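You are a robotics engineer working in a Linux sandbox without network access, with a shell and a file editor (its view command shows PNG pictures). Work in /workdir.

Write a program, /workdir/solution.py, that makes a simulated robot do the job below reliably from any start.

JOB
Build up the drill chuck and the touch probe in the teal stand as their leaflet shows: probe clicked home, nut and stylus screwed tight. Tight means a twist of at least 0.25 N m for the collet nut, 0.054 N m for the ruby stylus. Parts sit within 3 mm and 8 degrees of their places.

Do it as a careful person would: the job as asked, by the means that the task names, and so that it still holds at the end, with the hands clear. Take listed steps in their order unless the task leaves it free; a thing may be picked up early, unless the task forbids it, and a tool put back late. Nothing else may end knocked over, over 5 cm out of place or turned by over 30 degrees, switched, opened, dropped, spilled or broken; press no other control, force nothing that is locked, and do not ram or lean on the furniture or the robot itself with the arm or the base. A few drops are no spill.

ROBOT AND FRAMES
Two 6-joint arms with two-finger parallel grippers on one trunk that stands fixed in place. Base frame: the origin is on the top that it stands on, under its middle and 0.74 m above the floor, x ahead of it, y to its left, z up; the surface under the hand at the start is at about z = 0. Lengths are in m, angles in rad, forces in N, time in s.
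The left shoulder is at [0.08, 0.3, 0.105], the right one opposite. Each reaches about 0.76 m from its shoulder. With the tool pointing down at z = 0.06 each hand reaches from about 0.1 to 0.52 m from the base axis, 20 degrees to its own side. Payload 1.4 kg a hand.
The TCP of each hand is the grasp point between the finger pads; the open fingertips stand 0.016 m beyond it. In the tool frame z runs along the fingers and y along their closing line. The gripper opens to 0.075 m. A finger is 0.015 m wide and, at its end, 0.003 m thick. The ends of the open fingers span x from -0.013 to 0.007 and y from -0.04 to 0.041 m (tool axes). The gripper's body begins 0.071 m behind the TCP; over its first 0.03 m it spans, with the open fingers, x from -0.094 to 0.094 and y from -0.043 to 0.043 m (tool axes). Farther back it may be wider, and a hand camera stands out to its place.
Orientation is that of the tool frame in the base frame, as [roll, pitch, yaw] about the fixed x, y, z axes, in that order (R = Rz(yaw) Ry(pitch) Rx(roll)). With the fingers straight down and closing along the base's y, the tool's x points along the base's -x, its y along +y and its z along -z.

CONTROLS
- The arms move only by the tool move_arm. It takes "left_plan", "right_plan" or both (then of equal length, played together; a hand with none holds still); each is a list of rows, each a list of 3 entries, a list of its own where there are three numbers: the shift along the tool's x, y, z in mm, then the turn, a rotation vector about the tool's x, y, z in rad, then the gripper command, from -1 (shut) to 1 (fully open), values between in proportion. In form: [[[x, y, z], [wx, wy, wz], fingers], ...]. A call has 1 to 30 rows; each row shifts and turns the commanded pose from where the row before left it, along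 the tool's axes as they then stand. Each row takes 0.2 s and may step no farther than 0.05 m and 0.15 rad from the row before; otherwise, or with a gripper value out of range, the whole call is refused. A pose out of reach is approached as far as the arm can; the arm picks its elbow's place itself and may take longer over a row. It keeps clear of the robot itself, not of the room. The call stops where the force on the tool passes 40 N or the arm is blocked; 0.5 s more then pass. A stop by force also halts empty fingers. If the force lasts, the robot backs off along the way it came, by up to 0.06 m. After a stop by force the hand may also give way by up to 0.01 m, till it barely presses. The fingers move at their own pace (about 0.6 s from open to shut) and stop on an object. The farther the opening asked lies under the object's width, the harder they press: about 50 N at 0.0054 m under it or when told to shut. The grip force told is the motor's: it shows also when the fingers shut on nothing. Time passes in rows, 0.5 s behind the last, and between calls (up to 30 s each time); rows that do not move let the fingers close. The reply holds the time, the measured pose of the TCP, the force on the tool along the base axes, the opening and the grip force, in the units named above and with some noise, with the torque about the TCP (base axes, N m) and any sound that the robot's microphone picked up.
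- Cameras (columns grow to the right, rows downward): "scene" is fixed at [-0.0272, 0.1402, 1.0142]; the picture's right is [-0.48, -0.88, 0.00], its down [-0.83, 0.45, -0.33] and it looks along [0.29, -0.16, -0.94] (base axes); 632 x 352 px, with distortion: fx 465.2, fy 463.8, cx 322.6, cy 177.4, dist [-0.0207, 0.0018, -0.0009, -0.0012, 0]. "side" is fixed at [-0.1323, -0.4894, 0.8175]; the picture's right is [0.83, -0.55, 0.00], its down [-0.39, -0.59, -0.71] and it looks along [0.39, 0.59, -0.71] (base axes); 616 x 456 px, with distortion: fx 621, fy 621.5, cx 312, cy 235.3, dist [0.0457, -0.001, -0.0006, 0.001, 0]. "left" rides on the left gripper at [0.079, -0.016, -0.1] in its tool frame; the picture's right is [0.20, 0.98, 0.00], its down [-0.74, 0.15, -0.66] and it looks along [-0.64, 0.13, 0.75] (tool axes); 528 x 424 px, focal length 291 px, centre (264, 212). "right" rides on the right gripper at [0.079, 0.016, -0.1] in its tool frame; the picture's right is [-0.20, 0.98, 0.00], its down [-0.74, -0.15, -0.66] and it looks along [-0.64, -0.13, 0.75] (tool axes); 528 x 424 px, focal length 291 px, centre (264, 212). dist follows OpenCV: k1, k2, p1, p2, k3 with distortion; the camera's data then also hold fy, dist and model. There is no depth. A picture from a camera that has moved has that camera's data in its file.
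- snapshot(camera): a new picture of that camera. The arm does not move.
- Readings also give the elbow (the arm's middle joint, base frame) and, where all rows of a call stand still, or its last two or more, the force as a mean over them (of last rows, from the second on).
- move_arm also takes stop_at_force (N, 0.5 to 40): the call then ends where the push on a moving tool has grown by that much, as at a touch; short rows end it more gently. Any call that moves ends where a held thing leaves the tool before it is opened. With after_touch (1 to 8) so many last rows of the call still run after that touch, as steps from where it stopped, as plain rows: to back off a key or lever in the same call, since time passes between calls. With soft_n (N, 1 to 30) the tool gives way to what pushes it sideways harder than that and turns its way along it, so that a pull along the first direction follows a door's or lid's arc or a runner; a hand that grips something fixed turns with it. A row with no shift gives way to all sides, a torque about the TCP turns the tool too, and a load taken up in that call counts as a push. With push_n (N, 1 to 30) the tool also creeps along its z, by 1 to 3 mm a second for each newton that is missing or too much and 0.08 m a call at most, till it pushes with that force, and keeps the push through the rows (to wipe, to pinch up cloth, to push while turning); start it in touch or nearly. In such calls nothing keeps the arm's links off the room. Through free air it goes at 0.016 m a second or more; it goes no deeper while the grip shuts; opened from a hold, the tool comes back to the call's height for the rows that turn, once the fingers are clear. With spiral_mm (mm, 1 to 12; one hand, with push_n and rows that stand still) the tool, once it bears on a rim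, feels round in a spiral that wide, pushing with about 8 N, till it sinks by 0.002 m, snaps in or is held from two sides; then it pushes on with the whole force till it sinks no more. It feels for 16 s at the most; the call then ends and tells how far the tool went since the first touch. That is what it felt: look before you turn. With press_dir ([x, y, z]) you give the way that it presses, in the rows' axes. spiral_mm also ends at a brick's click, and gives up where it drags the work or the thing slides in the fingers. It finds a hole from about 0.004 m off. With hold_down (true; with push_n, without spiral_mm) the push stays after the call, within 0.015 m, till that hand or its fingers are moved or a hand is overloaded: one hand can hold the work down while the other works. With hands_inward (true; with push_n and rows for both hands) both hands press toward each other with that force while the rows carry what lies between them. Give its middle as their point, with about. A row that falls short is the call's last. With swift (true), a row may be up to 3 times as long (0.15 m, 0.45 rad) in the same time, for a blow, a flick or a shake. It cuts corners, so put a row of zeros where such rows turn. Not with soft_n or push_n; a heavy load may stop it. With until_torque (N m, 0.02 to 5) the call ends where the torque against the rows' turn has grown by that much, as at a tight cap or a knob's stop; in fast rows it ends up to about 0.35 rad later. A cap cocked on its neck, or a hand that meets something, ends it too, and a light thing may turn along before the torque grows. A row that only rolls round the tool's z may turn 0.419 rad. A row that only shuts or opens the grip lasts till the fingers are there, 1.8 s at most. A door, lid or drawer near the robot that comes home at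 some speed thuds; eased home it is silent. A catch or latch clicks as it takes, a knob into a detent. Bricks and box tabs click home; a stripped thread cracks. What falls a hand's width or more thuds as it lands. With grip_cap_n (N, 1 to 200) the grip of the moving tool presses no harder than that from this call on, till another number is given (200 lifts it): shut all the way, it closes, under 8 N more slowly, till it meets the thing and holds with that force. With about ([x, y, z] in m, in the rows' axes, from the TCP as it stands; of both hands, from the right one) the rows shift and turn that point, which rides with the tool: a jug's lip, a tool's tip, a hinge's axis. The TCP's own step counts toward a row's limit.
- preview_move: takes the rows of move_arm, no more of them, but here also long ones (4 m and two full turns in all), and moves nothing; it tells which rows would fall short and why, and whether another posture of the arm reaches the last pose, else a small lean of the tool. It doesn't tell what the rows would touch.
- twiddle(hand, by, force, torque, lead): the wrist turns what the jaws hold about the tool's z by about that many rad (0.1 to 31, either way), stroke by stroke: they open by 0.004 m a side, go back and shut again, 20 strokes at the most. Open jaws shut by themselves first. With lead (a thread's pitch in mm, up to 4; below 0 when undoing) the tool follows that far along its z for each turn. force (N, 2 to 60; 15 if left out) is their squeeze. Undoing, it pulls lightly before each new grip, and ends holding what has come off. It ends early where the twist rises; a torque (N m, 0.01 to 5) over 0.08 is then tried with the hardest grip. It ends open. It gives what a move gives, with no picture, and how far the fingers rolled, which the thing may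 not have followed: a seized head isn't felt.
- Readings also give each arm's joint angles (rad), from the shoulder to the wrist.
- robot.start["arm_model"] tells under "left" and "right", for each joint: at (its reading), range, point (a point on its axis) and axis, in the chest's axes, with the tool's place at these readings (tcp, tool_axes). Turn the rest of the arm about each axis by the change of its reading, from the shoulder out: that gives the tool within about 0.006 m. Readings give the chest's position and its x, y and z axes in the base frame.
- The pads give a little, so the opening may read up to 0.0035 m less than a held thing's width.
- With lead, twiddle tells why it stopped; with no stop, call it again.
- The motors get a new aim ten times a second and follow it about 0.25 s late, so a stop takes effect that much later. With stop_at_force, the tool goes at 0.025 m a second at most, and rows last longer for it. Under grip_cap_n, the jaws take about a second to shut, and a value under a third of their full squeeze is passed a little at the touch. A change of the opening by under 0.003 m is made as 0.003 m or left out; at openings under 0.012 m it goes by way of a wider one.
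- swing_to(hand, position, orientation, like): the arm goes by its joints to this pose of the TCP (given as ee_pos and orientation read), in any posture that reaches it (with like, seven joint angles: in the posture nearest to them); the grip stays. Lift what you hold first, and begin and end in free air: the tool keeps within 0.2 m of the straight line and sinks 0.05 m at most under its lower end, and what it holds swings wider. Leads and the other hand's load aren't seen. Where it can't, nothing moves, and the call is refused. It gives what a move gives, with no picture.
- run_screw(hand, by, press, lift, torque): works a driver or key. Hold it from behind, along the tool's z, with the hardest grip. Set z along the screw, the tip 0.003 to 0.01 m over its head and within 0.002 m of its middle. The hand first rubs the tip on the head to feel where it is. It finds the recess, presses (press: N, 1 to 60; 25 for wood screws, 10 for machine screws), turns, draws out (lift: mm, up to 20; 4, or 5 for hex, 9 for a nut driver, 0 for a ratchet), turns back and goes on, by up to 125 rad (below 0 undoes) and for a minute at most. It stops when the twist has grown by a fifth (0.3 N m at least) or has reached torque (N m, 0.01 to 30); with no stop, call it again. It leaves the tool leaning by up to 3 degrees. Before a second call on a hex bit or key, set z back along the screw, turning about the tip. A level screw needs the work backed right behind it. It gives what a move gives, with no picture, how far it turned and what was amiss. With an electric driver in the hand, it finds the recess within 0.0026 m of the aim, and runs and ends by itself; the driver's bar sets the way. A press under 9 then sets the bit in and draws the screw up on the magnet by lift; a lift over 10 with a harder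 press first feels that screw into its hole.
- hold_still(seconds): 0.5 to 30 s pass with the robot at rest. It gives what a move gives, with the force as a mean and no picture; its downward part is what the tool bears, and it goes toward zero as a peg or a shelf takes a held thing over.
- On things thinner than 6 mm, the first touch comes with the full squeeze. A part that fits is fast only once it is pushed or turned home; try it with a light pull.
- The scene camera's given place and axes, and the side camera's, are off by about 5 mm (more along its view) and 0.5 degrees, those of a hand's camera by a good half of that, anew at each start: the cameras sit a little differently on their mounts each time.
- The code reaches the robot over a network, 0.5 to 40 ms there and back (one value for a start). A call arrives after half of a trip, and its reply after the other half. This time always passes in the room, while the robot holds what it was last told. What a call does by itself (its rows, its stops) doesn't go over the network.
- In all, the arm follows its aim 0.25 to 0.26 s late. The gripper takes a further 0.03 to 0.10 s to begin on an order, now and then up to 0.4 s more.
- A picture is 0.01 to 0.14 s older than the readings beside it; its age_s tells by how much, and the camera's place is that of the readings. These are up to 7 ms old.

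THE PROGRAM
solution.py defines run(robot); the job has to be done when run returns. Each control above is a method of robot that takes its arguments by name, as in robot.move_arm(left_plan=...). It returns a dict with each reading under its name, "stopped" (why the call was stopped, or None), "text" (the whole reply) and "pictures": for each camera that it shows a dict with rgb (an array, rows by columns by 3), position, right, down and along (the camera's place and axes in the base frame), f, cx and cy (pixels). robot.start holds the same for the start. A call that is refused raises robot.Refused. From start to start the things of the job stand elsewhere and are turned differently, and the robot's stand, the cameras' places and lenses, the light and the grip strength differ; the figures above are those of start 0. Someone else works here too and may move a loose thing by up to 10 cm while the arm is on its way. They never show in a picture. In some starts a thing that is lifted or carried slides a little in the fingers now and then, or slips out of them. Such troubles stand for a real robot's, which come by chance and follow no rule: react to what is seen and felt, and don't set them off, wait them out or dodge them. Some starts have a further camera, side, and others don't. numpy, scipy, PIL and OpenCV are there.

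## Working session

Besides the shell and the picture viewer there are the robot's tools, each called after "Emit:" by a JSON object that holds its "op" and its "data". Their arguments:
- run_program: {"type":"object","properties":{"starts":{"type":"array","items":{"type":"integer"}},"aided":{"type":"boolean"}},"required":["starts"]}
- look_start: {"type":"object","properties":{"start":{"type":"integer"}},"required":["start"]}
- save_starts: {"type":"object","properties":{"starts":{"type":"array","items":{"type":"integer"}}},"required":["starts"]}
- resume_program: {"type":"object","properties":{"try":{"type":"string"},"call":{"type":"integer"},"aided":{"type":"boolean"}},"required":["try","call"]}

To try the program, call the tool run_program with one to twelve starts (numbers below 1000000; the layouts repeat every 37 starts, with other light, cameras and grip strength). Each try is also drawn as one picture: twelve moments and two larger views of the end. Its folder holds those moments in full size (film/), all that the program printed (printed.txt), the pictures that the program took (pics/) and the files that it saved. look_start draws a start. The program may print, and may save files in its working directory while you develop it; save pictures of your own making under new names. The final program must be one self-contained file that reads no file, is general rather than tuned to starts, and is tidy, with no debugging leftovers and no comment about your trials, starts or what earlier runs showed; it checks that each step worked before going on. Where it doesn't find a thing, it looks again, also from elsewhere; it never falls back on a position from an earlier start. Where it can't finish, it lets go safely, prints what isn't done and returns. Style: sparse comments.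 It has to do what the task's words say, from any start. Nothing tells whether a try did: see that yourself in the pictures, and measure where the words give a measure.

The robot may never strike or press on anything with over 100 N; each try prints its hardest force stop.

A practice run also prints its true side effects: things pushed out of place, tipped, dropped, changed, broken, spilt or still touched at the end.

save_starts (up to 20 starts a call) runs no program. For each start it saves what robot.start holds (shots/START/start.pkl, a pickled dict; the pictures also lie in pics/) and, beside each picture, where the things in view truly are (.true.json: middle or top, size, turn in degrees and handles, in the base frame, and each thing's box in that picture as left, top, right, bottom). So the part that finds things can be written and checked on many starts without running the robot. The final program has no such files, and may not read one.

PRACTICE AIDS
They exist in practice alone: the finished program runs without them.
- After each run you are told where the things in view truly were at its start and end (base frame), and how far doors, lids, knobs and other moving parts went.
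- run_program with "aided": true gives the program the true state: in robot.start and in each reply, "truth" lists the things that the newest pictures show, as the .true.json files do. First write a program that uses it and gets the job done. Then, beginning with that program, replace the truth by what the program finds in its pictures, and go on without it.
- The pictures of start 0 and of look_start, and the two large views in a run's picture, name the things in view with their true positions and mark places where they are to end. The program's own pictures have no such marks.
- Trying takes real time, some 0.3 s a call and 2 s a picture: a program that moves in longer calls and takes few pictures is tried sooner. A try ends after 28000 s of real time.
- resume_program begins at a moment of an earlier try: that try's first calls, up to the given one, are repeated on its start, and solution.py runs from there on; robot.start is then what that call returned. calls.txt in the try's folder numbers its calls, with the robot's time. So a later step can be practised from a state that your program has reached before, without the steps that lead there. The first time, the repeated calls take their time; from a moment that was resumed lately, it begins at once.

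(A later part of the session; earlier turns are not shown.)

```bash
cd /workdir; cat src/b_model.py src/c_view.py
```

```text
# ---------------------------------------------------------------- the things

def line(a, b, n):
    """Edge samples: rows of place and direction."""
    a, b = np.array(a, float), np.array(b, float)
    return np.hstack([a + (b - a) * ((np.arange(n) + 0.5) / n)[:, None], np.tile(unit(b - a), (n, 1))])


def circle(x, y, z, r, n):
    a = (np.arange(n) + 0.5) * 2 * PI / n
    return np.column_stack([x + r * np.cos(a), y + r * np.sin(a), z + 0 * a, -np.sin(a), np.cos(a), 0 * a])


def outline(corners, pitch):
    corners = np.array(corners, float)
    return np.vstack([line(a, b, max(3, int(norm(b - a) / pitch))) for a, b in zip(corners, np.roll(corners, -1, 0))])


class Solid:
    """Boxes (low corner, high corner) and upright cones (x, y, z0, z1, r0, r1) at a pose T."""

    def __init__(self, boxes=(), cones=(), T=None, edges=None, dark=False):
        self.dark = dark
        self.boxes = np.reshape(boxes, (-1, 2, 3)) * MM
        self.cones = np.reshape(cones, (-1, 6)) * MM
        self.T = np.eye(4) if T is None else T
        self.own_edges = None if edges is None else edges * [MM, MM, MM, 1, 1, 1]
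        corners = [self.boxes.reshape(-1, 3)]
        for x, y, z0, z1, r0, r1 in self.cones:
            r = max(r0, r1)
            corners.append([[x - r, y - r, z0], [x + r, y + r, z1]])
        corners = np.vstack(corners)
        self.bounds = corners.min(0), corners.max(0)

    def edges(self, eye):
        return self.own_edges

    def distance(self, points, near=0.08):
        p = carry(inv(self.T), points)
        low, high = self.bounds
        out = norm(np.maximum(np.abs(p - (low + high) / 2) - (high - low) / 2, 0), axis=-1)
        close = out < near
        p, best = p[close], np.inf
        for low, high in self.boxes:
            d = np.abs(p - (low + high) / 2) - (high - low) / 2
            best = np.minimum(best, norm(np.maximum(d, 0), axis=-1) + np.minimum(d.max(-1), 0))
        for x, y, z0, z1, r0, r1 in self.cones:
            side = np.hypot(p[:, 0] - x, p[:, 1] - y) - np.interp(p[:, 2], [z0, z1], [r0, r1])
            end = np.maximum(z0 - p[:, 2], p[:, 2] - z1)
            best = np.minimum(best, np.hypot(np.maximum(side, 0), np.maximum(end, 0)) + np.minimum(np.maximum(side, end), 0))
        out[close] = best
        return out

    def hides(self, points, eye, skin=3e-4):
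        back = inv(self.T)
        p = carry(back, points)
        d = carry(back, eye[None]) - p
        d = np.where(np.abs(d) < 1e-9, 1e-9, d)

        def crosses(low, high):
            a, b = (low - p) / d, (high - p) / d
            return np.maximum(np.minimum(a, b).max(1), 0) < np.minimum(np.maximum(a, b).min(1), 1)

        close = crosses(*self.bounds)
        p, d = p[close], d[close]
        hit = np.zeros(len(p), bool)
        for low, high in self.boxes if len(p) else ():
            hit |= crosses(low + skin, high - skin)
        for x, y, z0, z1, r0, r1 in self.cones if len(p) else ():
            a, b = (z0 + skin - p[:, 2]) / d[:, 2], (z1 - skin - p[:, 2]) / d[:, 2]
            t0, t1 = np.maximum(np.minimum(a, b), 0), np.minimum(np.maximum(a, b), 1)
            slope = (r1 - r0) / (z1 - z0)
            u, v, r, dr = p[:, 0] - x, p[:, 1] - y, r0 - skin + slope * (p[:, 2] - z0), slope * d[:, 2]
            A, B, C = d[:, 0] ** 2 + d[:, 1] ** 2 - dr * dr, u * d[:, 0] + v * d[:, 1] - r * dr, u * u + v * v - r * r
            t = np.array([t0, t1, np.clip(-B / np.maximum(A, 1e-12), t0, t1)])
            hit |= (t0 < t1) & (((A * t + 2 * B) * t + C).min(0) < 0)
        close[close] = hit
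        return close


SOCKET_Y, SOCKET_TOP, KEY_HEIGHT = 0.0472, 0.080, 0.010
PLATE = np.array([5.2, -180.8, 90, 55, 19.7])


def make_stands():
    """The teal stand with the grey stand and the plate that are screwed down beside it."""
    edges, boxes, cones = [], [], []

    def block(x, y, dx, dy, z0, z1, pitch=7):
        corners = [(x - dx, y - dy), (x + dx, y - dy), (x + dx, y + dy), (x - dx, y + dy)]
        boxes.append([(*corners[0], z0), (*corners[2], z1)])
        edges.append(outline([(*c, z1) for c in corners], pitch))
        edges.append(outline([(*c, z0) for c in corners], 2 * pitch))
        edges.extend(line((*c, z0), (*c, z1), 8) for c in corners if z1 - z0 > 30)

    def ring(x, y, z0, z1, bore):
        cones.append((x, y, z0, z1, 24, 24))
        edges.extend([circle(x, y, z1, 24, 24), circle(x, y, z0, 24, 24), circle(x, y, z1, bore, 20)])

    block(0, 0, 32, 80, 7, 72)
    block(0, 0, 41.2, 94.5, 0, 7, 9)
    block(10, 175.8, 75, 30.2, 4.5, 71.7)
    block(10, 175.8, 88, 36, 0, 4.5, 11)
    block(*PLATE[:4], 0, PLATE[4])
    for k in (-1, 1):
        y = k * SOCKET_Y / MM
        ring(0, y, 72, 80, 16)
        ring(10 + k * 42.2, 175.8, 71.7, 78, 16.5)
        boxes.extend([(-8, y + j - 5.5, 79), (8, y + j + 5.5, 90)] for j in (-21.5, 21.5))
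        edges.append(outline([(-32, y + a, 44.3 + b) for a, b in ((-22.2, -8.4), (22.2, -8.4), (22.2, 8.4), (-22.2, 8.4))], 6))
    edges.extend([circle(-58, -150.7, PLATE[4], 11.4, 12), circle(66.5, -180.8, PLATE[4], 10.5, 12)])
    return Solid(boxes, cones, edges=np.vstack(edges))


STEEL, DARK, BLUE, GOLD, RUBY = range(5)
HOLDER = [(-68.4, 3, STEEL), (-66.5, 4.7, STEEL), (-62.4, 4.7, STEEL), (-61, 3, STEEL), (-48.3, 3, STEEL), (-48.3, 8.7, STEEL),
          (0, 15.9, DARK), (0, 23, DARK), (7.3, 23, DARK), (11, 19.3, DARK), (15, 23, DARK), (20, 23, DARK)]
# Turned profiles as (z, radius, material up to the next point), the bore at the top, the mass, and the tilts it can rest at.
PROFILES = {
    "shank": (HOLDER + [(20, 20, BLUE), (36, 20, BLUE)], 10, 0.35, (76, 84, 91, 180)),
    "probe": ([(-12, 10, STEEL), (0, 10, STEEL), (0, 20, STEEL), (8.5, 20, DARK), (18, 20, BLUE), (34.5, 20, BLUE),
               (45, 10.8, BLUE)], 3, 0.15, (90, 0, 180)),
    "chuck": (HOLDER + [(20, 15.5, STEEL), (37, 15.5, STEEL), (50, 15.8, STEEL)], 12.3, 0.35, (76, 84, 91, 180)),
    "nut": ([(0, 20.5, DARK), (16.3, 20.5, DARK), (23, 17, DARK)], 8.2, 0.1, (0, 90, 180)),
    "collet": ([(0, 9, GOLD), (25, 12.2, GOLD), (32, 12.2, GOLD)], 6.5, 0.05, (0, 84, 180)),
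    "drill": ([(0, 6, STEEL), (44, 6, DARK), (92, 6, DARK), (96, 0.5, DARK)], 0, 0.05, (90,)),
    "stylus": ([(-6, 2, STEEL), (0, 2, STEEL), (0, 7, STEEL), (12, 7, STEEL), (12, 2, STEEL), (51.5, 2, RUBY),
                (53, 3.5, RUBY), (55, 4, RUBY), (57, 3.5, RUBY), (59, 1, RUBY)], 0, 0.01, (93,)),
}
MARK_AT = {"shank": 0.028, "probe": 0.026, "chuck": 0.01, "nut": 0.011, "collet": 0.016, "drill": 0.07, "stylus": 0.055}
PLATE_HOLES = {"drill": (-0.058, -0.2105, 0.004), "stylus": (0.004, -0.2105, 0.0197)}


class Part(Solid):
    def __init__(self, name):
        rows, bore, self.mass, rests = PROFILES[name]
        super().__init__(cones=[(0, 0, a[0], b[0], a[1], b[1]) for a, b in zip(rows, rows[1:]) if b[0] > a[0]], dark=True)
        self.name, self.bore, self.rests = name, bore * MM, np.radians(rests)
        self.z, self.r = np.array(rows)[:, :2].T * MM
        self.material = np.array(rows)[:, 2].astype(int)
        self.middle, self.mark = (self.z[0] + self.z[-1]) / 2, MARK_AT[name]
        self.balls = np.vstack([[(0, 0, z, r) for z, r in zip(np.linspace(z0, z1, n), np.linspace(r0, r1, n))]
                                for _, _, z0, z1, r0, r1 in self.cones for n in [int((z1 - z0) / 0.008) + 2]])
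        self.own = self.material_at(np.array([[1, 0, self.mark]]))[0]
        self.spots, self.spot_material, self.area = map(np.array, zip(*map(self.aspect, np.linspace(0, PI, 13))))
        self.T = None

    def radius(self, z):
        return np.interp(z, self.z + 1e-9 * np.arange(len(self.z)), self.r, left=-1, right=-1)

    def aspect(self, angle):
        """Spots on the part as seen from this angle off its axis (every third lies just beside it), their materials, the area."""
        size = np.hypot(self.z[-1] - self.middle, self.r.max()) + 0.006
        across = np.linspace(-1, 1, 61)
        rays = grid(size * across, (self.r.max() + 0.006) * across[::2], size * across[::-1])
        rays = (carry(spin(Y, angle), rays) + self.middle * Z).reshape(-1, len(across), 3)
        inside = np.hypot(rays[..., 0], rays[..., 1]) < self.radius(rays[..., 2])
        hit, depth = inside.any(1), self.distance(rays)
        beside = np.abs(depth.min(1) - 0.004) < 0.0015
        on, off, share = rays[hit, inside[hit].argmax(1)], rays[beside, depth[beside].argmin(1)], np.arange(48) * 0.618034 % 1
        weights = np.cumsum(np.bincount(self.material_at(on))[self.material_at(on)] ** -0.7)
        spots = on[np.searchsorted(weights, share * weights[-1])]
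        spots[::3] = off[(share[::3] * len(off)).astype(int)]
        return spots, self.material_at(spots), hit.mean()

    def material_at(self, points):
        material = self.material[np.searchsorted(self.z, points[:, 2]).clip(1, len(self.z) - 1) - 1]
        return np.where(norm(points[:, :2], axis=1) < self.bore * (points[:, 2] > self.z[-1] - 0.004), DARK, material)

    def at_rest(self, x, y, heading, lean):
        """Poses with the most telling spot over (x, y) and the lowest point on the bench or the plate."""
        T = spin(Z, heading) @ spin(Y, lean)
        lean = np.asarray(lean)[..., None]
        on_plate = (np.abs(x / MM - PLATE[0]) < PLATE[2]) & (np.abs(y / MM - PLATE[1]) < PLATE[3])
        T[..., 0, 3], T[..., 1, 3] = x - self.mark * T[..., 0, 2], y - self.mark * T[..., 1, 2]
        T[..., 2, 3] = (self.r * np.abs(np.sin(lean)) - self.z * np.cos(lean)).max(-1) + on_plate * PLATE[4] * MM
        return T

    def edges(self, eye):
        """Creases, and the outline as seen from eye (in the part's frame)."""
        rings = [(z, r) for z, r in zip(self.z, self.r) if r > 0.005] + [(self.z[-1], self.bore)] * (self.bore > 0)
        edges = [circle(0, 0, z, r, int(12 + r / 0.0012)) for z, r in rings]
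        for _, _, z0, z1, r0, r1 in self.cones:
            c = (r0 + (r1 - r0) * (eye[2] - z0) / (z1 - z0)) / max(np.hypot(eye[0], eye[1]), 1e-6)
            for a in np.arctan2(eye[1], eye[0]) + np.arccos(c) * np.array([-1, 1]) if abs(c) < 1 else ():
                way = np.array([np.cos(a), np.sin(a), 0])
                edges.append(line(r0 * way + z0 * Z, r1 * way + z1 * Z, int((z1 - z0) / 0.0025) + 1))
        return np.vstack(edges)


# ---------------------------------------------------------------- pictures

def placed(T, edges):
    return np.hstack([carry(T, edges[:, :3]), edges[:, 3:] @ T[:3, :3].T])


def soft_weight(error, scale):
    return 1 / (1 + (error / scale) ** 2) ** 2


class View:
    """One picture with its camera's pose T and the robot's balls that may hide things in it."""

    def __init__(self, picture, camera, T=None):
        self.camera, self.placed = camera, False
        self.rgb = np.asarray(picture["rgb"])
        self.image = cv2.GaussianBlur(self.rgb.astype(np.float32), (0, 0), 0.6)
        self.T = frame(picture["position"], picture["along"], picture["right"]) if T is None else T
        self.focal = np.array([picture["f"], picture.get("fy", picture["f"])])
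        self.centre = np.array([picture["cx"], picture["cy"]]) - 0.5
        self.distortion = picture.get("dist")
        self.size = np.array(self.rgb.shape[1::-1])
        self.robot_depth = np.full(self.rgb.shape[:2], 9, np.float32)

    @property
    def eye(self):
        return self.T[:3, 3]

    def depth(self, points):
        return (points - self.eye) @ self.T[:3, 2]

    def project(self, points):
        c = (points - self.eye) @ self.T[:3, :3]
        x = np.clip(c[..., :2] / np.maximum(c[..., 2:], 1e-3), -9, 9)
        if self.distortion is not None:
            k1, k2, p1, p2, k3 = self.distortion
            r2 = np.minimum((x * x).sum(-1, keepdims=True), 2)
            x = x * (1 + r2 * (k1 + r2 * (k2 + r2 * k3))) + 2 * x[..., :1] * x[..., 1:] * [p1, p2] + (r2 + 2 * x * x) * [p2, p1]
        return x * self.focal + self.centre

    def rays(self, pixels):
        def through(p):
            return np.column_stack([(p - self.centre) / self.focal, np.ones(len(p))]) @ self.T[:3, :3].T
        return through(2 * pixels - self.project(self.eye + through(pixels)))

    def block_out(self, balls):
        balls = balls[self.depth(balls[:, :3]) > 1.2 * balls[:, 3]]
        balls = balls[np.argsort(-self.depth(balls[:, :3]))]
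        rims = carry(frame(balls[:, :3], balls[:, :3] - self.eye), circle(0, 0, 0, 1.05, 12)[:, :3])
        rims = balls[:, None, :3] + (rims - balls[:, None, :3]) * balls[:, None, 3:]
        for rim, depth in zip(self.project(rims), self.depth(balls[:, :3])):
            cv2.fillConvexPoly(self.robot_depth, np.rint(rim).astype(np.int32), float(depth))
        self.robot_depth = cv2.erode(self.robot_depth, np.ones((7, 7)))

    def sample(self, layer, pixels):
        i = np.rint(np.clip(pixels, 0, self.size - 1)).astype(int)
        return layer[i[..., 1], i[..., 0]]

    def sees(self, points, solids):
        pixels, depth = self.project(points), self.depth(points)
        seen = (pixels > 3).all(-1) & (pixels < self.size - 4).all(-1) & (depth > 0.03) & (points[:, 2] > -0.001)
        seen &= self.sample(self.robot_depth, pixels) > depth + 0.012
        for solid in solids:
            seen[seen] = ~solid.hides(points[seen], self.eye)
        return seen

    def edges_of(self, solid, solids):
        edges = placed(solid.T, solid.edges(carry(inv(solid.T), self.eye[None])[0]))
        return edges[self.sees(edges[:, :3], [solid] + [s for s in solids if s is not solid])]

    def crossings(self, edges):
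        """Pixels of edge samples, their normals, and how many pixels a shift moves them along those."""
        points = edges[:, :3]
        pixels = self.project(points)
        slopes = np.stack([self.project(points + 1e-5 * axis) - pixels for axis in (X, Y, Z)], -1) / 1e-5
        along = unit((slopes @ edges[:, 3:, None])[..., 0])
        normals = along[:, ::-1] * [-1, 1]
        return pixels, normals, (normals[:, None] @ slopes)[:, 0]

    def offsets(self, pixels, normals, reach):
        """Distance along each normal to the likeliest colour step, and a weight for it."""
        s = np.arange(-reach - 1.5, reach + 1.6, 0.5)
        profile = 0
        for k in (-1.2, 0, 1.2):
            at = ((pixels + k * normals[:, ::-1] * [1, -1])[:, None] + s[:, None] * normals[:, None]).astype(np.float32)
            profile = profile + cv2.remap(self.image, at[..., 0], at[..., 1], cv2.INTER_CUBIC, borderMode=cv2.BORDER_REPLICATE) / 3
        step = norm(profile[:, 2:] - profile[:, :-2], axis=2)
        s, middle = s[2:-2], step[:, 1:-1]
        score = (middle >= step[:, :-2]) * (middle > step[:, 2:]) * np.sqrt(middle) * np.exp(-(s / reach) ** 2)
        i, j = np.arange(len(pixels)), score.argmax(1)
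        a, b, c = step[i, j], step[i, j + 1], step[i, j + 2]
        weight = (score[i, j] > 0) * np.clip((b - 3) / 9, 0, 1)
        return (weight > 0) * (s[j] + 0.25 * (a - c) / np.minimum(a - 2 * b + c, -1e-6)), weight

    def edge_maps(self, blur):
        """How much each pixel looks like an edge, for eight directions of its normal."""
        gx, gy = cv2.Sobel(self.image, -1, 1, 0) / 8, cv2.Sobel(self.image, -1, 0, 1) / 8
        maps = []
        for a in np.arange(8, dtype=np.float32) * np.float32(PI / 8):
            c, s = np.cos(a), np.sin(a)
            m = np.maximum(norm(gx * c + gy * s, axis=2) - 1.5 * norm(gy * c - gx * s, axis=2) - 1, 0)
            m = m / (m + 4) * (self.robot_depth > 8)
            maps.append(cv2.GaussianBlur(m, (0, 0), blur) - 0.7 * cv2.GaussianBlur(m, (0, 0), 4 * blur))
        return np.array(maps)

    def edge_score(self, maps, edges, poses):
        pixels = self.project(carry(poses, edges[:, :3]))
        along = self.project(carry(poses, edges[:, :3] + MM * edges[:, 3:])) - pixels
        way = np.rint(np.arctan2(along[..., 0], -along[..., 1]) / (PI / 8)).astype(int) % 8
        i = np.rint(np.clip(pixels, 0, self.size - 1)).astype(int)
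        return (maps[way, i[..., 1], i[..., 0]] * (np.abs(i - pixels) < 1).all(-1)).mean(-1)

    def aim_at(self, edges, spread, count, random):
        """Searches the camera's likely poses for the one that puts the edges where the picture has them."""
        coarse, fine = self.edge_maps(3.5), self.edge_maps(1.5)
        steps = random.multivariate_normal(np.zeros(6), 2 * spread, count)
        middle = edges[:, :3].mean(0) - self.eye
        for maps, size in ((coarse, 1), (coarse, 0.6), (fine, 0.3), (fine, 0.15), (fine, 0)):
            best = steps[np.argsort(-self.edge_score(maps, edges, self.T @ inv(nudge(self.T, steps))))[:40]]
            turns = size * random.normal(size=(40, 40, 3)) * 0.03
            shifts = size * random.normal(size=(40, 40, 3)) * 0.004 - np.cross(turns, middle)
            steps = np.vstack([best, (best[:, None] + np.concatenate([shifts, turns], -1)).reshape(-1, 6)])
        self.T = nudge(self.T, best[0])


def solve_edges(J, offset, weight, reach, prior, pull):
    """Robust step that brings edge samples onto the picture's edges; also its information and the share that fits."""
    step = np.zeros(J.shape[1])
    for _ in range(6):
        w = 2 * weight * soft_weight(offset - J @ step, max(reach / 4, 0.6))
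        information = J.T @ (J * w[:, None])
        step = np.linalg.solve(information + prior, J.T @ (w * offset) + prior @ pull)
    return step, information, (weight > 0.3) & (np.abs(offset - J @ step) < 1)


def place_camera(view, stands, solids, expected, spread, reaches):
    """Fits the camera's pose to the stands' edges. Returns their information and which of them fit."""
    information, fits = np.zeros((6, 6)), np.zeros(0, bool)
    for reach in reaches:
        edges = view.edges_of(stands, solids)
        if len(edges) < 25:
            return np.zeros((6, 6)), np.zeros(0, bool)
        pixels, normals, slopes = view.crossings(edges)
        J = -np.hstack([slopes, np.cross(edges[:, :3] - view.eye, slopes)])
        step, information, fits = solve_edges(J, *view.offsets(pixels, normals, reach), reach, inv(spread), gap(view.T, expected))
        view.T = nudge(view.T, step)
    return information, fits


def fit_solid(solid, views, solids, spread, reaches=(5, 3, 2, 2), pivot=0.0):
    """Fits a thing's pose to its edges; spread is the doubt in its pose, about the point pivot on its axis.

    Returns the share of the edge samples that fit, their number, and the doubt that remains.
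    """
    shift = pose(pivot * Z)
    expected = solid.T @ shift
    for reach in reaches:
        T, rows = solid.T @ shift, []
        for view in views:
            edges = view.edges_of(solid, solids)
            if len(edges):
                pixels, normals, slopes = view.crossings(edges)
                rows.append(np.column_stack([slopes, np.cross(edges[:, :3] - T[:3, 3], slopes), *view.offsets(pixels, normals, reach)]))
        if not rows:
            return 0.0, 0, spread
        rows = np.vstack(rows)
        step, information, fits = solve_edges(rows[:, :6], rows[:, 6], rows[:, 7], reach, inv(spread), gap(T, expected))
        solid.T = nudge(T, step) @ inv(shift)
    return fits.mean(), len(fits), inv(information + inv(spread))
```

```bash
cd /workdir; cat src/d_arm.py src/e_cell.py
```

```text
# ---------------------------------------------------------------- one arm

# What sets the true arm apart from its readings, each with its usual value and its doubt.
USUAL, DOUBT = np.array(
    [(0, 0.015)] * 3 + [(0, 0.065), (0, 0.04), (0, 0.05)]  # joint zeros
    + [(0.004, 0.015), (0, 0.006), (0, 0.004), (0, 0.007), (-0.016, 0.01), (0, 0.001)]  # shift and turn of the whole reach
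    + [(0.0009, 0.0004), (0.002, 0.0012), (0.007, 0.003), (0.009, 0.004)]  # flex per N m
    + [(0.0015, 0.002), (0.002, 0.0015), (-0.002, 0.001), (-0.001, 0.001)]  # play
    + [(0, 0.003)] * 3 + [(0, 0.005)] * 3  # the camera's mount
    + [(0, 0.006), (0, 0.006), (0, 0.006)]).T  # the shoulder's place and heading
PICTURE_SCATTER = np.diag([4e-4] * 3 + [1.5e-3] * 3) ** 2


class Arm:
    """Joint angles q are always as read; poses are true ones, after calibration."""

    def __init__(self, cell, name):
        self.cell, self.name = cell, name
        self.side = k = 1 if name == "left" else -1
        self.shoulder = pose([0.06, 0.3 * k, 0.105])
        self.mount = frame([0.0787, -0.0163 * k, -0.1002], [-0.6429, 0.1332 * k, 0.7543], [0.2028 * k, 0.9792, 0])
        self.errors, self.doubt = USUAL.copy(), np.diag(DOUBT ** 2)
        self.sights = []
        self.bias = np.eye(4)
        self.q, self.play = None, np.zeros(6)
        self.load, self.load_pose = None, None
        self.fingers = 1.0

    def read(self, reply):
        T = pose(reply[self.name + "_ee_pos"], Rotation.from_euler("xyz", reply[self.name + "_orientation"]).as_rotvec())
        q = joints_for(inv(self.shoulder) @ T)
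        if self.q is None:
            self.aim = q
        else:
            self.play = np.clip(self.play + (q - self.q) / 0.002, -1, 1)
        self.q = q
        self.opening = reply[self.name + "_opening"]
        self.force = np.array(reply[self.name + "_contact_force"])
        self.torque = np.array(reply[self.name + "_wrist_torque"])

    def strain(self, q):
        """How far each of the first twenty errors puts the joints off their readings."""
        frames, eye = chain(np.nan_to_num(q, nan=0.5)), np.eye(6)
        torque = weight_torque(frames, LINK_MASS + ([(6, self.load.mass, self.load_pose[:3, 3])] if self.load else []))
        J = jacobian(frames)
        reach = np.tile(eye, q.shape[:-1] + (1, 1))
        reach[..., :3, 3:] = np.cross(frames[-1][..., None, :3, 3], np.eye(3))
        reach = J.swapaxes(-1, -2) @ np.linalg.solve(J @ J.swapaxes(-1, -2) + 1e-4 * eye, reach)
        return np.concatenate([0 * J + eye, reach, (eye * torque[..., None])[..., 1:5],
                               (eye * np.tanh(10 * torque[..., None]))[..., [1, 4]], (0 * J + eye * self.play)[..., [0, 5]]], -1)

    def root(self, errors):
        return self.cell.robot_pose @ self.shoulder @ pose([*errors[26:28], 0], errors[28] * Z)

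    def lens(self, errors=None):
        return nudge(self.mount, (self.errors if errors is None else errors)[20:26])

    def camera_model(self, q, strain, errors):
        return self.root(errors) @ chain(q + strain @ errors[:20])[-1] @ self.lens(errors)

    def camera_slopes(self, q, strain):
        T = self.camera_model(q, strain, self.errors)
        return T, np.stack([gap(T, self.camera_model(q, strain, self.errors + e)) for e in 1e-5 * np.eye(len(DOUBT))], -1) / 1e-5

    def calibrate(self):
        q, strain, seen, information = map(np.array, zip(*self.sights))
        weight = information @ inv(np.eye(6) + PICTURE_SCATTER @ information)
        for _ in range(2):
            T, J = self.camera_slopes(q, strain)
            miss = gap(T, seen)
            w = weight
            for _ in range(3):
                self.doubt = inv(np.einsum("nia,nij,njb->ab", J, w, J, optimize=True) + np.diag(DOUBT ** -2))
                step = self.doubt @ (np.einsum("nia,nij,nj->a", J, w, miss, optimize=True) + (USUAL - self.errors) / DOUBT ** 2)
                rest = miss - J @ step
                w = weight / (1 + np.einsum("ni,nij,nj->n", rest, weight, rest) / 25)[:, None, None]
            self.errors = self.errors + step

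    def frames(self, q):
        root = self.bias @ self.root(self.errors)
        return [root @ F for F in chain(q + self.strain(q) @ self.errors[:20])]

    @property
    def tool(self):
        return self.frames(self.q)[-1]

    def solve(self, T, roughly=False):
        T = inv(self.bias @ self.root(self.errors)) @ T
        shifted = inv(pose(self.errors[6:9], self.errors[9:12])) @ T
        q = joints_for(shifted) - self.errors[:6]
        for _ in range(0 if roughly else 3):
            known = np.nan_to_num(q, nan=0.5)
            shifted = nudge(shifted, gap(chain(known + self.strain(known) @ self.errors[:20])[-1], T))
            q = joints_for(shifted) - self.errors[:6] + 0 * q
        return q

    def balls(self, q, opening=None):
        """The balls of the links, and those of the hand."""
        frames = self.frames(q)
        links = np.concatenate([moved_balls(frames[j], b) for j, b in LINK_BALLS.items()], -2)
        return links, moved_balls(frames[-1], hand_balls(self.opening if opening is None else opening, self.side))

    def follow(self, path, **options):
        """Plays a list of joint aims, one row each. Returns why it stopped short, or None."""
        for i in range(0, len(path), 30):
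            aims = np.vstack([self.aim, path[i:i + 30]])
            T = chain(aims)[-1]
            steps = inv(T[:-1]) @ T[1:]
            rows = [[(s[:3, 3] / MM).tolist(), w.tolist(), float(self.fingers)] for s, w in zip(steps, rotvec(steps))]
            reply = self.cell.ask("move_arm", **{self.name + "_plan": rows}, **options)
            self.aim = aims[-1]
            if reply["stopped"]:
                self.aim = self.q
                return reply["stopped"]
        return None

    def rows_through(self, corners, pace=1.0):
        """Joint aims along straight joint moves from the present aim, easing in and out."""
        corners = np.vstack([self.aim, corners])
        fine = np.vstack([corners[:1]] + [np.linspace(a, b, 21)[1:] for a, b in zip(corners, corners[1:])])
        T = chain(fine)[-1]
        steps = gap(T[:-1], T[1:])
        length = np.maximum.reduce([norm(steps[:, :3], axis=1) / 0.03, norm(steps[:, 3:], axis=1) / 0.095,
                                    np.abs(np.diff(fine, axis=0)).max(1) / 0.12]) / pace
        length = np.r_[0, np.cumsum(length + 1e-9)]
        t = np.linspace(0, 1, int(length[-1]) + 2)[1:]
        at = length[-1] * (t - 0.4 * np.sin(2 * PI * t) / (2 * PI))
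        return np.column_stack([np.interp(at, length, column) for column in fine.T])

    def settle(self, q, within=0.0005, tries=6):
        """Leads the aim on until the readings are at q."""
        goal = chain(q)[-1]
        for _ in range(tries):
            miss = gap(chain(self.q)[-1], goal)
            if max(norm(miss[:3]), 0.08 * norm(miss[3:])) < within:
                return True
            self.follow(self.rows_through([self.aim + q - self.q]))
        return False


# ---------------------------------------------------------------- the work place

ROOM = 0.36, 0.54
BEYOND_PLATE = [(-90, -410, 0), (75, -272, 36)], [(-110, -800, 0), (90, -410, 75)]


class Cell:
    """Both arms, what stands round them, and the ways between."""

    def __init__(self, robot):
        self.robot = robot
        self.random = np.random.default_rng(0)
        self.robot_pose = np.eye(4)
        self.arms = [Arm(self, "left"), Arm(self, "right")]
        self.stands = make_stands()
        self.parts = {name: Part(name) for name in PROFILES}
        self.furniture, self.keep_out = [], []
        self.floor = 0.115
        self.heard = ""
        for arm in self.arms:
            arm.read(robot.start)

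    def ask(self, control, **arguments):
        reply = getattr(self.robot, control)(**arguments)
        if "left_ee_pos" in reply:
            self.heard += reply["text"]
            for arm in self.arms:
                arm.read(reply)
                if arm.load:
                    arm.load.T = arm.tool @ arm.load_pose
        return reply

    def other(self, arm):
        return self.arms[arm is self.arms[0]]

    def solids(self, *without):
        return [self.stands] + [p for p in self.parts.values() if p.T is not None and p not in without]

    def room_for(self, balls, without=()):
        """The least distance of each set of balls from the bench and what stands on it."""
        centres, radii = balls[..., :3], balls[..., 3]
        free = np.minimum.reduce([centres[..., 2] - self.floor, ROOM[0] - centres[..., 0], ROOM[1] - centres[..., 1]])
        for solid in self.solids(*without) + self.furniture + self.keep_out:
            free = np.minimum(free, solid.distance(centres))
        return (free - radii).min(-1)

    def clearance(self, arm, q, opening=None, without=(), alone=False):
        links, hand = arm.balls(q, opening)
        if arm.load:
            hand = np.concatenate([hand, moved_balls(arm.frames(q)[-1] @ arm.load_pose, arm.load.balls)], -2)
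        moving = np.concatenate([links[..., 5:, :], hand], -2)
        free = self.room_for(moving, (arm.load, *without))
        other = self.other(arm)
        other_links, other_hand = other.balls(other.q)
        pairs = [(hand[..., ::4, :], links[..., :6, :]),
                 (moving[..., ::2, :], other_links[:2] if alone else np.vstack([other_links, other_hand[::3]]))]
        for a, b in pairs:
            apart = np.sqrt(np.abs((a[..., :3] ** 2).sum(-1)[..., None] + (b[..., :3] ** 2).sum(-1)[..., None, :]
                                   - 2 * a[..., :3] @ b[..., :3].swapaxes(-1, -2)))
            free = np.minimum(free, (apart - a[..., 3:] - b[..., None, :, 3]).min((-1, -2)) - 0.02)
        return free - (0.02, 0.01, 0.005, 0)[min(len(arm.sights), 3)]

    def route(self, arm, goal, margin=0.018):
        """Corners of a free way in joint space, or None."""
        start = arm.q
        ends = np.array([start, goal])
        end_room = self.clearance(arm, ends) - 0.002

        def free(a, b):
            q = np.linspace(a, b, int(np.abs(b - a).max() / 0.03) + 2)
            need = np.minimum(margin, (end_room + 0.02 * np.abs(q[:, None] - ends).max(-1)).min(1))
            return all((self.clearance(arm, q[part]) >= need[part]).all() for part in (slice(2, None, 5), slice(None)))

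        def shorten(way):
            while len(way) > 1:
                way = way[next(i for i in range(len(way) - 1, 0, -1) if i == 1 or free(way[0], way[i])):]
                yield way[0]

        if free(start, goal):
            return [goal]
        trees = [[start]], [[goal]]
        for spread in (0.15, 0.25, 0.4, 0.6, 0.8, 1.0):
            along = self.random.uniform(0, 1, (80, 1))
            vias = start + along * (goal - start) + spread * self.random.normal(size=(80, 6)) * [0.6, 0.7, 0.7, 1, 1, 1]
            vias = np.clip(vias, LOW + 0.05, HIGH - 0.05)
            vias = vias[self.clearance(arm, vias) > margin + 0.005]
            for via in vias[np.argsort(norm(vias[:, None] - ends, axis=-1).sum(1))][:15]:
                links = []
                for tree in trees:
                    nearest = min(tree, key=lambda branch: norm(branch[-1] - via))
                    links.append(next((b for b in ([tree[0]] + [nearest] * (nearest is not tree[0])) if free(b[-1], via)), None))
                    if links[-1]:
                        tree.append(links[-1] + [via])
                if all(links):
                    return list(shorten(links[0] + [via] + links[1][::-1]))
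        return None

    def travel(self, arm, goal, pace=1.0):
        way = self.route(arm, goal)
        if way is None:
            return False
        stopped = arm.follow(arm.rows_through(way, pace))
        if stopped:
            raise Trouble(f"the {arm.name} arm was stopped on its way: {stopped}")
        return True

    def picture(self, camera, T=None):
        view = View(self.ask("snapshot", camera=camera)["pictures"][camera], camera, T)
        if T is None:
            view.T = self.robot_pose @ view.T
        view.block_out(np.vstack([balls for arm in self.arms for balls in arm.balls(arm.q)]))
        return view

    def look(self, arm, wait=0.5):
        if wait:
            self.ask("hold_still", seconds=wait)
        view = self.picture(arm.name, arm.tool @ arm.lens())
        view.q, view.strain = arm.q, arm.strain(arm.q)
        self.place(arm, view)
        arm.bias = view.T @ inv(arm.camera_model(view.q, view.strain, arm.errors))
        if arm.load:
            arm.load.T = arm.tool @ arm.load_pose
        return view

    def place(self, arm, view):
        """Finds where a hand's picture was taken by the stands' edges in it, which adds to the arm's calibration."""
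        expected, J = arm.camera_slopes(view.q, view.strain)
        spread = J @ arm.doubt @ J.T + PICTURE_SCATTER
        doubt = 290 * np.sqrt(np.trace(spread[3:, 3:]) + np.trace(spread[:3, :3]) / 0.25 ** 2)
        solids = self.solids() + self.furniture
        for search in (doubt > 4, 1, 2):
            view.T = expected
            edges = view.edges_of(self.stands, solids)
            if search and len(edges) > 60:
                view.aim_at(edges[::len(edges) // 100 + 1], search * spread, int(np.clip(30 * doubt ** 2, 1000, 25000)), self.random)
            information, fits = place_camera(view, self.stands, solids, expected, spread, (6, 4, 3, 2, 2) if search else (4, 3, 2))
            miss = gap(expected, view.T)
            if fits.sum() > min(20 + 5 * doubt, 120) and fits.mean() > (0.8 if search else 0.7) and miss @ inv(spread) @ miss < 60:
                view.placed = True
                arm.sights.append((view.q, view.strain, view.T, information))
                arm.calibrate()
                return
        view.T = expected

    def viewpoints(self, arm, target, near, far, count, steepest=0.25):
        """Joint angles from which the hand's camera has the target in its picture, above the fingers."""
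        r, n = self.random, 12000
        ways = unit(r.normal(size=(n, 3)))
        ways[:, 2] = np.abs(ways[:, 2])
        cameras = frame(target + ways * r.uniform(near, far, (n, 1)), -ways, r.normal(size=(n, 3)))
        cameras = cameras @ pose(turn=r.uniform([-0.4, -0.35, 0], [-0.2, 0.35, 0], (n, 3)))
        q = arm.solve(cameras[ways[:, 2] > steepest] @ inv(arm.lens()), roughly=True)
        q = q[slack(q) > 0.06]
        q = q[nimbleness(q) > 0.08][:3 * count] if len(q) else q
        return q[self.clearance(arm, q) > 0.025][:count] if len(q) else q

    def sight_of(self, arm, q, points, without=()):
        """Which points the hand's camera would see from q."""
        T = arm.frames(q)[-1] @ arm.lens()
        x, y, depth = carry(inv(T), points).T
        seen = (depth > 0.04) & (np.abs(x) < 0.85 * depth) & (y > -0.68 * depth) & (y < 0.4 * depth)
        seen &= (y < -0.2 * depth) | (np.abs(x) < 0.2 * depth) | (np.abs(x) > 0.55 * depth + y)
        for solid in self.solids(*without) + self.furniture:
            seen[seen] = ~solid.hides(points[seen], T[:3, 3])
        other = self.other(arm)
        links, hand = other.balls(other.q)
        balls = np.vstack([links, hand[hand[:, 3] > 0.004]])
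        rays, to_balls = points[seen] - T[:3, 3], balls[:, :3] - T[:3, 3]
        along = unit(rays) @ to_balls.T
        seen[seen] = ~((along > 0) & (along < norm(rays, axis=1)[:, None])
                       & ((to_balls ** 2).sum(1) - along ** 2 < balls[:, 3] ** 2)).any(1)
        return seen
```

```bash
cd /workdir; cat src/f_survey.py src/g_find.py; cat dev/harness.py dev/x1.py dev/x3.py
```

```text
# ---------------------------------------------------------------- getting to know the place

RESTING = np.array([0, -0.6, 0.1, -0.3, 0, 0])


def find_stands(view):
    """The stands' pose in the frame that the view's pose is given in, or None."""
    stands = make_stands()
    red, green, blue = np.moveaxis(np.log(view.image + 8), -1, 0)
    places = grid(np.arange(0.1, 0.5, 0.006), np.arange(-0.5, 0.55, 0.006), [0])
    spots = np.array([(0, 0, 72), (24, 0, 72), (-24, 0, 72), (27, 25, 72), (-27, 25, 72), (27, -25, 72), (-27, -25, 72)]) * MM
    teal = np.sort(view.sample(np.minimum(green, blue) - red, view.project(places[:, None] + spots)), 1)[:, 2]
    places = places[np.argsort(-teal)[:500]]
    poses = pose(places[:, None], np.radians(np.arange(-30, 31, 2))[:, None] * Z).reshape(-1, 4, 4)
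    stands.T = pose(places.mean(0))
    edges = stands.own_edges[~stands.hides(carry(stands.T, stands.own_edges[:, :3]), view.eye)]
    stands.T = poses[view.edge_score(view.edge_maps(1.2), edges[::len(edges) // 150 + 1], poses).argmax()]
    share, count, _ = fit_solid(stands, [view], [], np.diag([0.01, 0.01, 0.004, 0.005, 0.005, 0.03]) ** 2, (3, 3, 2, 2))
    return stands.T if share > 0.75 and count > 300 else None


def find_leaflet(views, y_from, y_to):
    """A leaning leaflet. Where none is made out, the whole strip at the back of the bench is kept clear."""
    lean = spin(Y, PI / 6)
    sheet = Solid([(0, -212, 0), (60, 212, 307)], edges=outline([(0, -211, 6), (0, 211, 6), (0, 211, 307), (0, -211, 307)], 9))
    x, y, yaw = grid(np.arange(0.09, 0.27, 0.006), np.arange(y_from, y_to, 0.008), np.radians(np.arange(-16, 17, 2))).T
    poses = pose(np.column_stack([x, y, 0 * x]), yaw[:, None] * Z) @ lean
    sheet.T = poses[sum(view.edge_score(view.edge_maps(1.5), sheet.own_edges[::2], poses) for view in views).argmax()]
    share, count, _ = fit_solid(sheet, views, [], np.diag([0.01, 0.01, 0.002, 0.003, 0.01, 0.03]) ** 2, (3, 2, 2))
    if share * count > 35 and share > 0.6:
        return sheet
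    return Solid([(0, y_from / MM - 210, 0), (60, y_to / MM + 210, 307)], T=pose([0.14, 0, 0]) @ lean)


def find_place(cell):
    """Raises the hands, and finds the stands and what else must be kept clear of."""
    for arm in cell.arms:
        arm.follow(arm.rows_through([arm.q - [0, 0.3, 0, 0, 0, 0]]))
    for headings in ((0.55, -0.55), (-0.7, -0.55), (0.55, 0.7), (0.0, 0.0)):
        for arm, heading in zip(cell.arms, headings):
            arm.follow(arm.rows_through([RESTING + [heading, 0, 0, 0, 0, 0]]))
        cell.ask("hold_still", seconds=0.5)
        views = [cell.picture(name) for name in ("scene", "side") if name in cell.robot.start["pictures"]]
        found = [(view, T) for view in views for T in [find_stands(view)] if T is not None]
        if found:
            break
    else:
        raise Trouble("the teal stand was not found")
    T = found[0][1]
    cell.robot_pose = inv(frame(T[:3, 3] * [1, 1, 0], Z, T[:3, 0]))
    for view, T in found:
        view.T = inv(T) @ view.T
    views = [view for view, _ in found]
    mounts = [[(15, y - 106, 0), (105, y + 106, 6)] for y in (-300, 300)]
    post = Solid(mounts, [(0, 0, 0, 35, 57, 57), (0, 0, 35, 110, 42, 42), (0, 0, 110, 560, 30, 30)], cell.robot_pose, dark=True)
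    cell.keep_out = [Solid(cones=[(0, 0, 560, 900, 170, 170)], T=cell.robot_pose)]
    cell.furniture = [post, Solid(BEYOND_PLATE), find_leaflet(views, -0.22, 0.22), find_leaflet(views, -0.68, -0.42)]
    return views


def rest(cell, arm):
    """Takes an arm up and out of the way."""
    away = np.sign(cell.robot_pose[1, 3] + 0.3 * arm.side + 0.06 * arm.side)
    for heading in (0.7 * away, 0.4 * away, 0, -0.4 * away):
        q = RESTING + [heading, 0, 0, 0, 0, 0]
        if np.abs(arm.q - q).max() < 0.05 or cell.clearance(arm, q) > 0.03 and cell.travel(arm, q):
            return


def survey(cell, counts):
    """Pictures from both hands that between them calibrate the arms and show the whole bench."""
    spots = grid(np.arange(-0.28, 0.18, 0.035), np.arange(-0.32, 0.35, 0.035), [0.02])
    spots = spots[np.minimum.reduce([s.distance(spots) for s in [cell.stands] + cell.furniture]) > 0.008]
    marks = cell.stands.own_edges[::16, :3]
    shown, views = np.zeros(len(spots)), []
    for arm, count in zip(cell.arms, counts):
        for _ in range(count):
            targets = spots[np.argsort(shown + 0.3 * cell.random.random(len(spots)))[:6]] * cell.random.uniform(0, 0.8, (6, 1))
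            q = np.vstack([cell.viewpoints(arm, target, 0.22, 0.42, 15, 0.4) for target in targets])
            if not len(q):
                continue
            T, J = arm.camera_slopes(q, arm.strain(q))
            learnt = np.linalg.slogdet(np.eye(6) + J @ arm.doubt @ J.swapaxes(1, 2) @ inv(PICTURE_SCATTER))[1]
            seen = np.array([cell.sight_of(arm, one, np.vstack([spots, marks])) for one in q])
            sharp = seen[:, :len(spots)] * np.minimum(1, 0.33 / norm(spots - T[:, None, :3, 3], axis=-1)) ** 2
            marked = np.minimum(seen[:, len(spots):].sum(1) / (14 if arm.sights else 24), 1) ** 2
            score = marked * (learnt + 3) + 0.08 * sharp @ 0.3 ** shown - 1.5 * np.abs(q - arm.q).max(1)
            for i in np.argsort(-score)[:5]:
                if cell.travel(arm, q[i]):
                    views.append(cell.look(arm))
                    shown += sharp[i]
                    break
        rest(cell, arm)
        for view in views:
            if view.camera == arm.name and not view.placed:
                cell.place(arm, view)
    views = [view for view in views if view.placed]
    for sheet in cell.furniture[2:]:
        if sheet.own_edges is not None:
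            fit_solid(sheet, views, [cell.stands], np.diag([0.006, 0.006, 0.001, 0.002, 0.003, 0.015]) ** 2, (9, 6, 4, 3))
    return views


# ---------------------------------------------------------------- finding the parts

BENCH = (-0.31, -0.37), (0.2, 0.4)


def ramp(value, low, high):
    return np.clip((value - low) / (high - low), 0, 1)


def cover(view, solids):
    """For each pixel, the height from which on nothing known stands before a point seen there."""
    width, height = view.size
    rays = view.rays(grid(np.arange(1, height, 3), np.arange(1, width, 3))[:, ::-1].astype(float))
    levels = np.full(len(rays), 9, np.float32)
    for level in (0.001, 0.011, 0.021, 0.04, 0.075):
        todo = np.flatnonzero((levels == 9) & (rays[:, 2] < -0.1))
        points = view.eye + rays[todo] * ((level - view.eye[2]) / rays[todo, 2:])
        free = (points[:, 0] > -0.335) & (points[:, 0] < 0.38) & (np.abs(points[:, 1]) < 0.55)
        for solid in solids:
            hidden = np.flatnonzero(free)[solid.hides(points[free], view.eye)]
            free[hidden] = False
            levels[todo[hidden]] -= solid.dark
        levels[todo[free]] = level
    levels = cv2.resize(levels.reshape(len(range(1, height, 3)), -1), (width, height), interpolation=cv2.INTER_NEAREST)
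    return np.where(view.robot_depth > 8, cv2.dilate(levels, np.ones((5, 5))), 9)


def colour_evidence(view, solids):
    """For each material, how much a pixel speaks for it rather than for the bench or a known thing; last, the cover."""
    levels = cover(view, solids)
    bare = levels < 0.005
    if bare.sum() < 500:
        return np.full((6, *levels.shape), 9, np.float32)
    tone = np.log(view.image + 6)
    red, green, blue = np.moveaxis(tone - np.median(tone[bare], 0), -1, 0)
    light, cold, greenish = (red + green + blue) / 3, blue - red, green - (red + blue) / 2
    is_blue = ramp(cold, 0.95, 1.25) * ramp(greenish, 0.2, 0.12)
    is_teal = ramp(cold, 0.6, 0.85) * ramp(greenish, 0.08, 0.16)
    is_gold = ramp(cold, -0.15, -0.35) * ramp(greenish, 0.06, 0.16)
    is_ruby = ramp(greenish, -0.15, -0.3)
    is_grey = ramp(cold, 0.15, 0.35) * ramp(cold, 1.2, 0.95) * (1 - is_ruby)
    is_dark = ramp(light, -0.2, -0.5) * np.maximum(is_grey, ramp(light, -0.9, -1.2)) * (1 - is_teal)
    is_brown = 1 - np.maximum.reduce([ramp(cold, 0.15, 0.35), is_gold, is_ruby, is_dark])
    match = np.array([is_grey * (1 - 0.3 * is_dark) * (1 - is_teal), np.maximum(is_dark, 0.4 * is_grey), is_blue, is_gold, is_ruby])
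    usual = np.where(bare, is_brown, np.maximum(is_grey * (1 - is_dark), is_teal))
    return np.concatenate([match * (1 - usual) - (1 - match) * (0.4 + 0.6 * usual), levels[None]]).astype(np.float32)


def weigh(view, evidence, material, points):
    """The evidence for the materials at these points and how far it counts, each by the view's sharpness there."""
    pixels, depth = view.project(points), view.depth(points)
    x, y = np.moveaxis(np.rint(np.clip(pixels, 0, view.size - 1)).astype(int), -1, 0)
    weight = (np.abs(pixels - view.size / 2) < view.size / 2).all(-1) * (depth > 0.04) * np.minimum(view.focal[0] / 1000 / depth, 1)
    weight *= points[..., 2] > evidence[-1, y, x] - 0.005
    return weight * evidence[material, y, x], weight


def colour_score(part, poses, views, evidence, every=1, only=None):
    total, count, beside = 0, 0.1 * len(views), np.arange(0, 48, every) % 3 == 0
    for view, maps in zip(views, evidence):
        eye = ((view.eye - poses[:, :3, 3])[:, None] @ poses[:, :3, :3])[:, 0] - part.middle * Z
        i = np.rint(np.arccos(unit(eye)[:, 2]) * 12 / PI).astype(int)
        points = carry(poses @ spin(Z, np.arctan2(eye[:, 1], eye[:, 0])), part.spots[i, ::every])
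        material = part.spot_material[i, ::every]
        votes, weights = np.array(weigh(view, maps, material, points)) * (1 if only is None else 2 * (material == only))
        share = part.area[i] / part.area.max()
        total += share * (votes[:, ~beside].mean(1) - 0.7 * np.maximum(votes[:, beside], 0).mean(1))
        count += share * weights[:, ~beside].mean(1)
    return total / count


def likely_poses(cell, part, views, evidence, around, reach):
    """For each way that the part can rest, the few poses that the pictures' colours speak for most."""
    pitch = min(0.007, part.r.max() / 2)
    places = grid(*(np.arange(a, b, pitch) for a, b in zip(*BENCH)))
    places = places[norm(places - around[:2], axis=1) < reach]
    telling = [np.array([(maps[part.own] + maps[part.material].max(0)) / 2, maps[-1]]) for maps in evidence]

    def scores(guesses, every=1):
        return colour_score(part, part.at_rest(*guesses.T, lean), views, evidence, every)

    for lean in part.rests if len(places) else ():
        lying = np.sin(lean) > 0.1
        marks = carry(part.at_rest(*places.T, 0 * places[:, 0], lean), np.array([part.mark * Z]))[:, 0]
        free = np.minimum.reduce([s.distance(marks) for s in cell.solids(part) + cell.furniture]) > 0.4 * part.radius(part.mark)
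        votes, weights = sum(np.array(weigh(view, maps, 0, marks)) for view, maps in zip(views, telling))
        marks = marks[np.argsort(-votes / (weights + 0.1 * len(views)) - 9 * free)[:300]]
        guesses = np.vstack([marks * [1, 1, 0] + heading * Z for heading in np.arange(24 if lying else 1) * PI / 12])
        guesses = guesses[np.argsort(-scores(guesses, 4))[:500]]
        guesses = guesses[np.argsort(-scores(guesses))]
        for _ in range(3):
            best = guesses[0]
            guesses = np.vstack([guesses[(norm(guesses[:, :2] - best[:2], axis=1) > 0.015) | (np.cos(guesses[:, 2] - best[2]) < 0.8)], best])
            for size in (1, 0.4):
                tries = np.vstack([best, best + size * cell.random.normal(size=(60, 3)) * [pitch / 2, pitch / 2, 0.12]])
                best = tries[scores(tries).argmax()]
            yield part.at_rest(*best, lean)


def rest_doubt(T):
    turn = np.diag([0.03, 0.03, 0.06] if np.sin(tilt(T)) > 0.1 else [0.01] * 3) ** 2
    return np.block([[np.diag([0.003, 0.003, 0.001]) ** 2, 0 * turn], [0 * turn, turn]])


def locate(cell, part, views, around=np.zeros(3), reach=1.0):
    """Looks for a loose part in the pictures. Its pose is None afterwards if they don't show it."""
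    solids = cell.solids(part) + cell.furniture
    evidence = [colour_evidence(view, solids) for view in views]

    def fit(T):
        part.T = T
        share, count, _ = fit_solid(part, views, solids, rest_doubt(T), (7, 5, 3, 2, 2), part.middle)
        share *= count / (count + 2 * len(views) + 10)
        colour, own = (colour_score(part, part.T[None], views, evidence, only=only)[0] for only in (None, part.own))
        return (colour + share if share > 0.55 and own > -0.1 and colour > 0.02 else -1), part.T, colour, own, share, count

    best = fit(pose(PLATE_HOLES[part.name])) if part.name in PLATE_HOLES else (-1,)
    if best[0] < 0:
        poses = np.array(list(likely_poses(cell, part, views, evidence, around, reach))).reshape(-1, 4, 4)
        poses = poses[np.argsort(-colour_score(part, poses, views, evidence))[:7]] if len(poses) else poses
        shaken = [nudge(T, cell.random.multivariate_normal(np.zeros(6), rest_doubt(T))) for T in poses[:2] for _ in range(2)]
        best = max(map(fit, [*poses, *shaken]), key=lambda result: result[0], default=best)
    part.T = best[1] if best[0] > 0 else None
    return best


# ---- dev harness
import pickle, time, os, sys, traceback
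np.set_printoptions(precision=4, suppress=True, linewidth=200)
LOGF = open('dev.txt', 'w')
def say(*a):
    print(*a, file=LOGF, flush=True)
def mm(v): return (np.asarray(v) * 1000).round(1)
class Log:
    def __init__(s, robot):
        s.r = robot; s.log = [('start', {}, robot.start)]; s.start = robot.start; s.Refused = robot.Refused; s.truth = {}; s.note(robot.start); s.n = 0
    def note(s, r):
        for t in r.get('truth') or []: s.truth[t['name']] = t
    def __getattr__(s, n):
        def f(**k):
            r = getattr(s.r, n)(**k); s.log.append((n, k, r)); s.note(r); s.last = r if 'clock' in r else s.__dict__.get('last')
            return r
        return f
    def save(s):
        out = []
        for n, k, r in s.log:
            r = dict(r); r['pictures'] = {a: dict(b) for a, b in dict(r.get('pictures', {})).items()}; out.append((n, k, r))
        pickle.dump(out, open('log.pkl', 'wb'))
def flat(o):
    if isinstance(o, (Cell,)): return ('@cell',)
    if isinstance(o, (View, Solid, Arm)): return ('@', type(o).__name__, {k: (('@part', v.name) if k == 'load' and v else flat(v)) for k, v in o.__dict__.items() if k != 'image'})
    if isinstance(o, list): return [flat(x) for x in o]
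    if isinstance(o, dict): return {k: flat(x) for k, x in o.items()}
    return o
def unflat(o, cell):
    if isinstance(o, tuple) and len(o) and isinstance(o[0], str):
        if o[0] == '@cell': return cell
        if o[0] == '@part': return cell.parts[o[1]]
        if o[0] == '@':
            x = object.__new__(globals()[o[1]]); x.__dict__.update({k: unflat(v, cell) for k, v in o[2].items()})
            if o[1] == 'View': x.image = cv2.GaussianBlur(x.rgb.astype(np.float32), (0, 0), 0.6)
            return x
    if isinstance(o, list): return [unflat(x, cell) for x in o]
    if isinstance(o, dict): return {k: unflat(x, cell) for k, x in o.items()}
    return o
def dump(cell, name, **extra):
    d = {k: flat(v) for k, v in cell.__dict__.items() if k != 'robot'}
    pickle.dump((d, flat(extra)), open(name + '.pkl', 'wb')); say('state', name, 'clock', cell.robot.last['clock'])
def restore(robot, path):
    d, extra = pickle.load(open(path, 'rb')); cell = object.__new__(Cell); cell.robot = robot
    cell.parts = unflat(d.pop('parts'), cell)
    for k, v in d.items(): setattr(cell, k, unflat(v, cell))
    return cell, unflat(extra, cell)
TRUE = {'chuck': 'collet chuck', 'shank': 'probe shank', 'probe': 'touch probe', 'collet': 'gold collet', 'drill': 'twist drill', 'nut': 'collet nut', 'stylus': 'ruby stylus'}
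def check(cell, truth, o=None):
    d = truth.get('twist drill')
    o = cell.__dict__.setdefault('_o', None) if o is None else o
    if o is None: o = cell._o = np.array([.257, d['centre'][1] + .2105, 0])
    for n, p in cell.parts.items():
        t = truth.get(TRUE[n])
        if t: say('   ', n, 'true', mm(t['centre'] - o), t['tilt'], t['yaw'], 'mine-true', None if p.T is None else (mm(carry(p.T, np.array([p.middle * Z]))[0] - t['centre'] + o), round(np.degrees(tilt(p.T)))))
def keep(view, name, cell=None, parts=()):
    im = cv2.resize((255 * (view.rgb[..., ::-1] / 255) ** .8).astype(np.uint8), None, fx=2, fy=2, interpolation=cv2.INTER_CUBIC)
    for p in parts:
        for x, y in view.project(view.edges_of(p, cell.solids())[:, :3]): cv2.circle(im, (int((2 * x + .5) * 16), int((2 * y + .5) * 16)), 12, (0, 0, 255), -1, cv2.LINE_AA, 4)
    cv2.imwrite(name + '.jpg', im)
def resume(robot, path):
    r = Log(robot); cell, ex = restore(r, '/workdir/runs/' + path + '.pkl'); r.last = robot.start
    return r, cell, ex
def run(robot):
    r=Log(robot)
    try:
        cell=Cell(r);t=time.time()
        wide=find_place(cell)
        views=survey(cell,(7,7))
        for p in cell.parts.values(): say(p.name,np.round(locate(cell,p,views+wide)[2:],2))
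        check(cell,r.truth);cell.floor=0
        dump(cell,'base',views=views,wide=wide)
        print(len(views),[n for n,p in cell.parts.items() if p.T is None],len(r.log)-1)
    finally:
        r.save()
def run(robot):
    r,cell,ex=resume(robot,'012_start7/base')
    try:
        arm=cell.arms[1];out=[]
        yaw=np.arctan2(.32-.047,.2)
        T=pose([0,-SOCKET_Y,.16])@spin(Z,yaw)@spin(Y,PI-.5);q=arm.solve(T);say(q,nimbleness(q))
        def s(n): say(n,mm(arm.q-q),mm(gap(chain(q)[-1],chain(arm.q)[-1])[:3]),arm.force.round(1))
        cell.travel(arm,q);s('first')
        for t in (.5,.5,.5,.5,2,5): cell.ask('hold_still',seconds=t);s('held')
        for n in (1,1,1,1,5,5): arm.follow([arm.aim]*n);s('zero')
        for d in [1]*8+[-1]*8:
            arm.follow([arm.aim+d*MM]);s(mm(arm.aim-q)[0]);cell.ask('hold_still',seconds=.5);s('   h')
        say(r.last['text'])
    finally:
        r.save()
```

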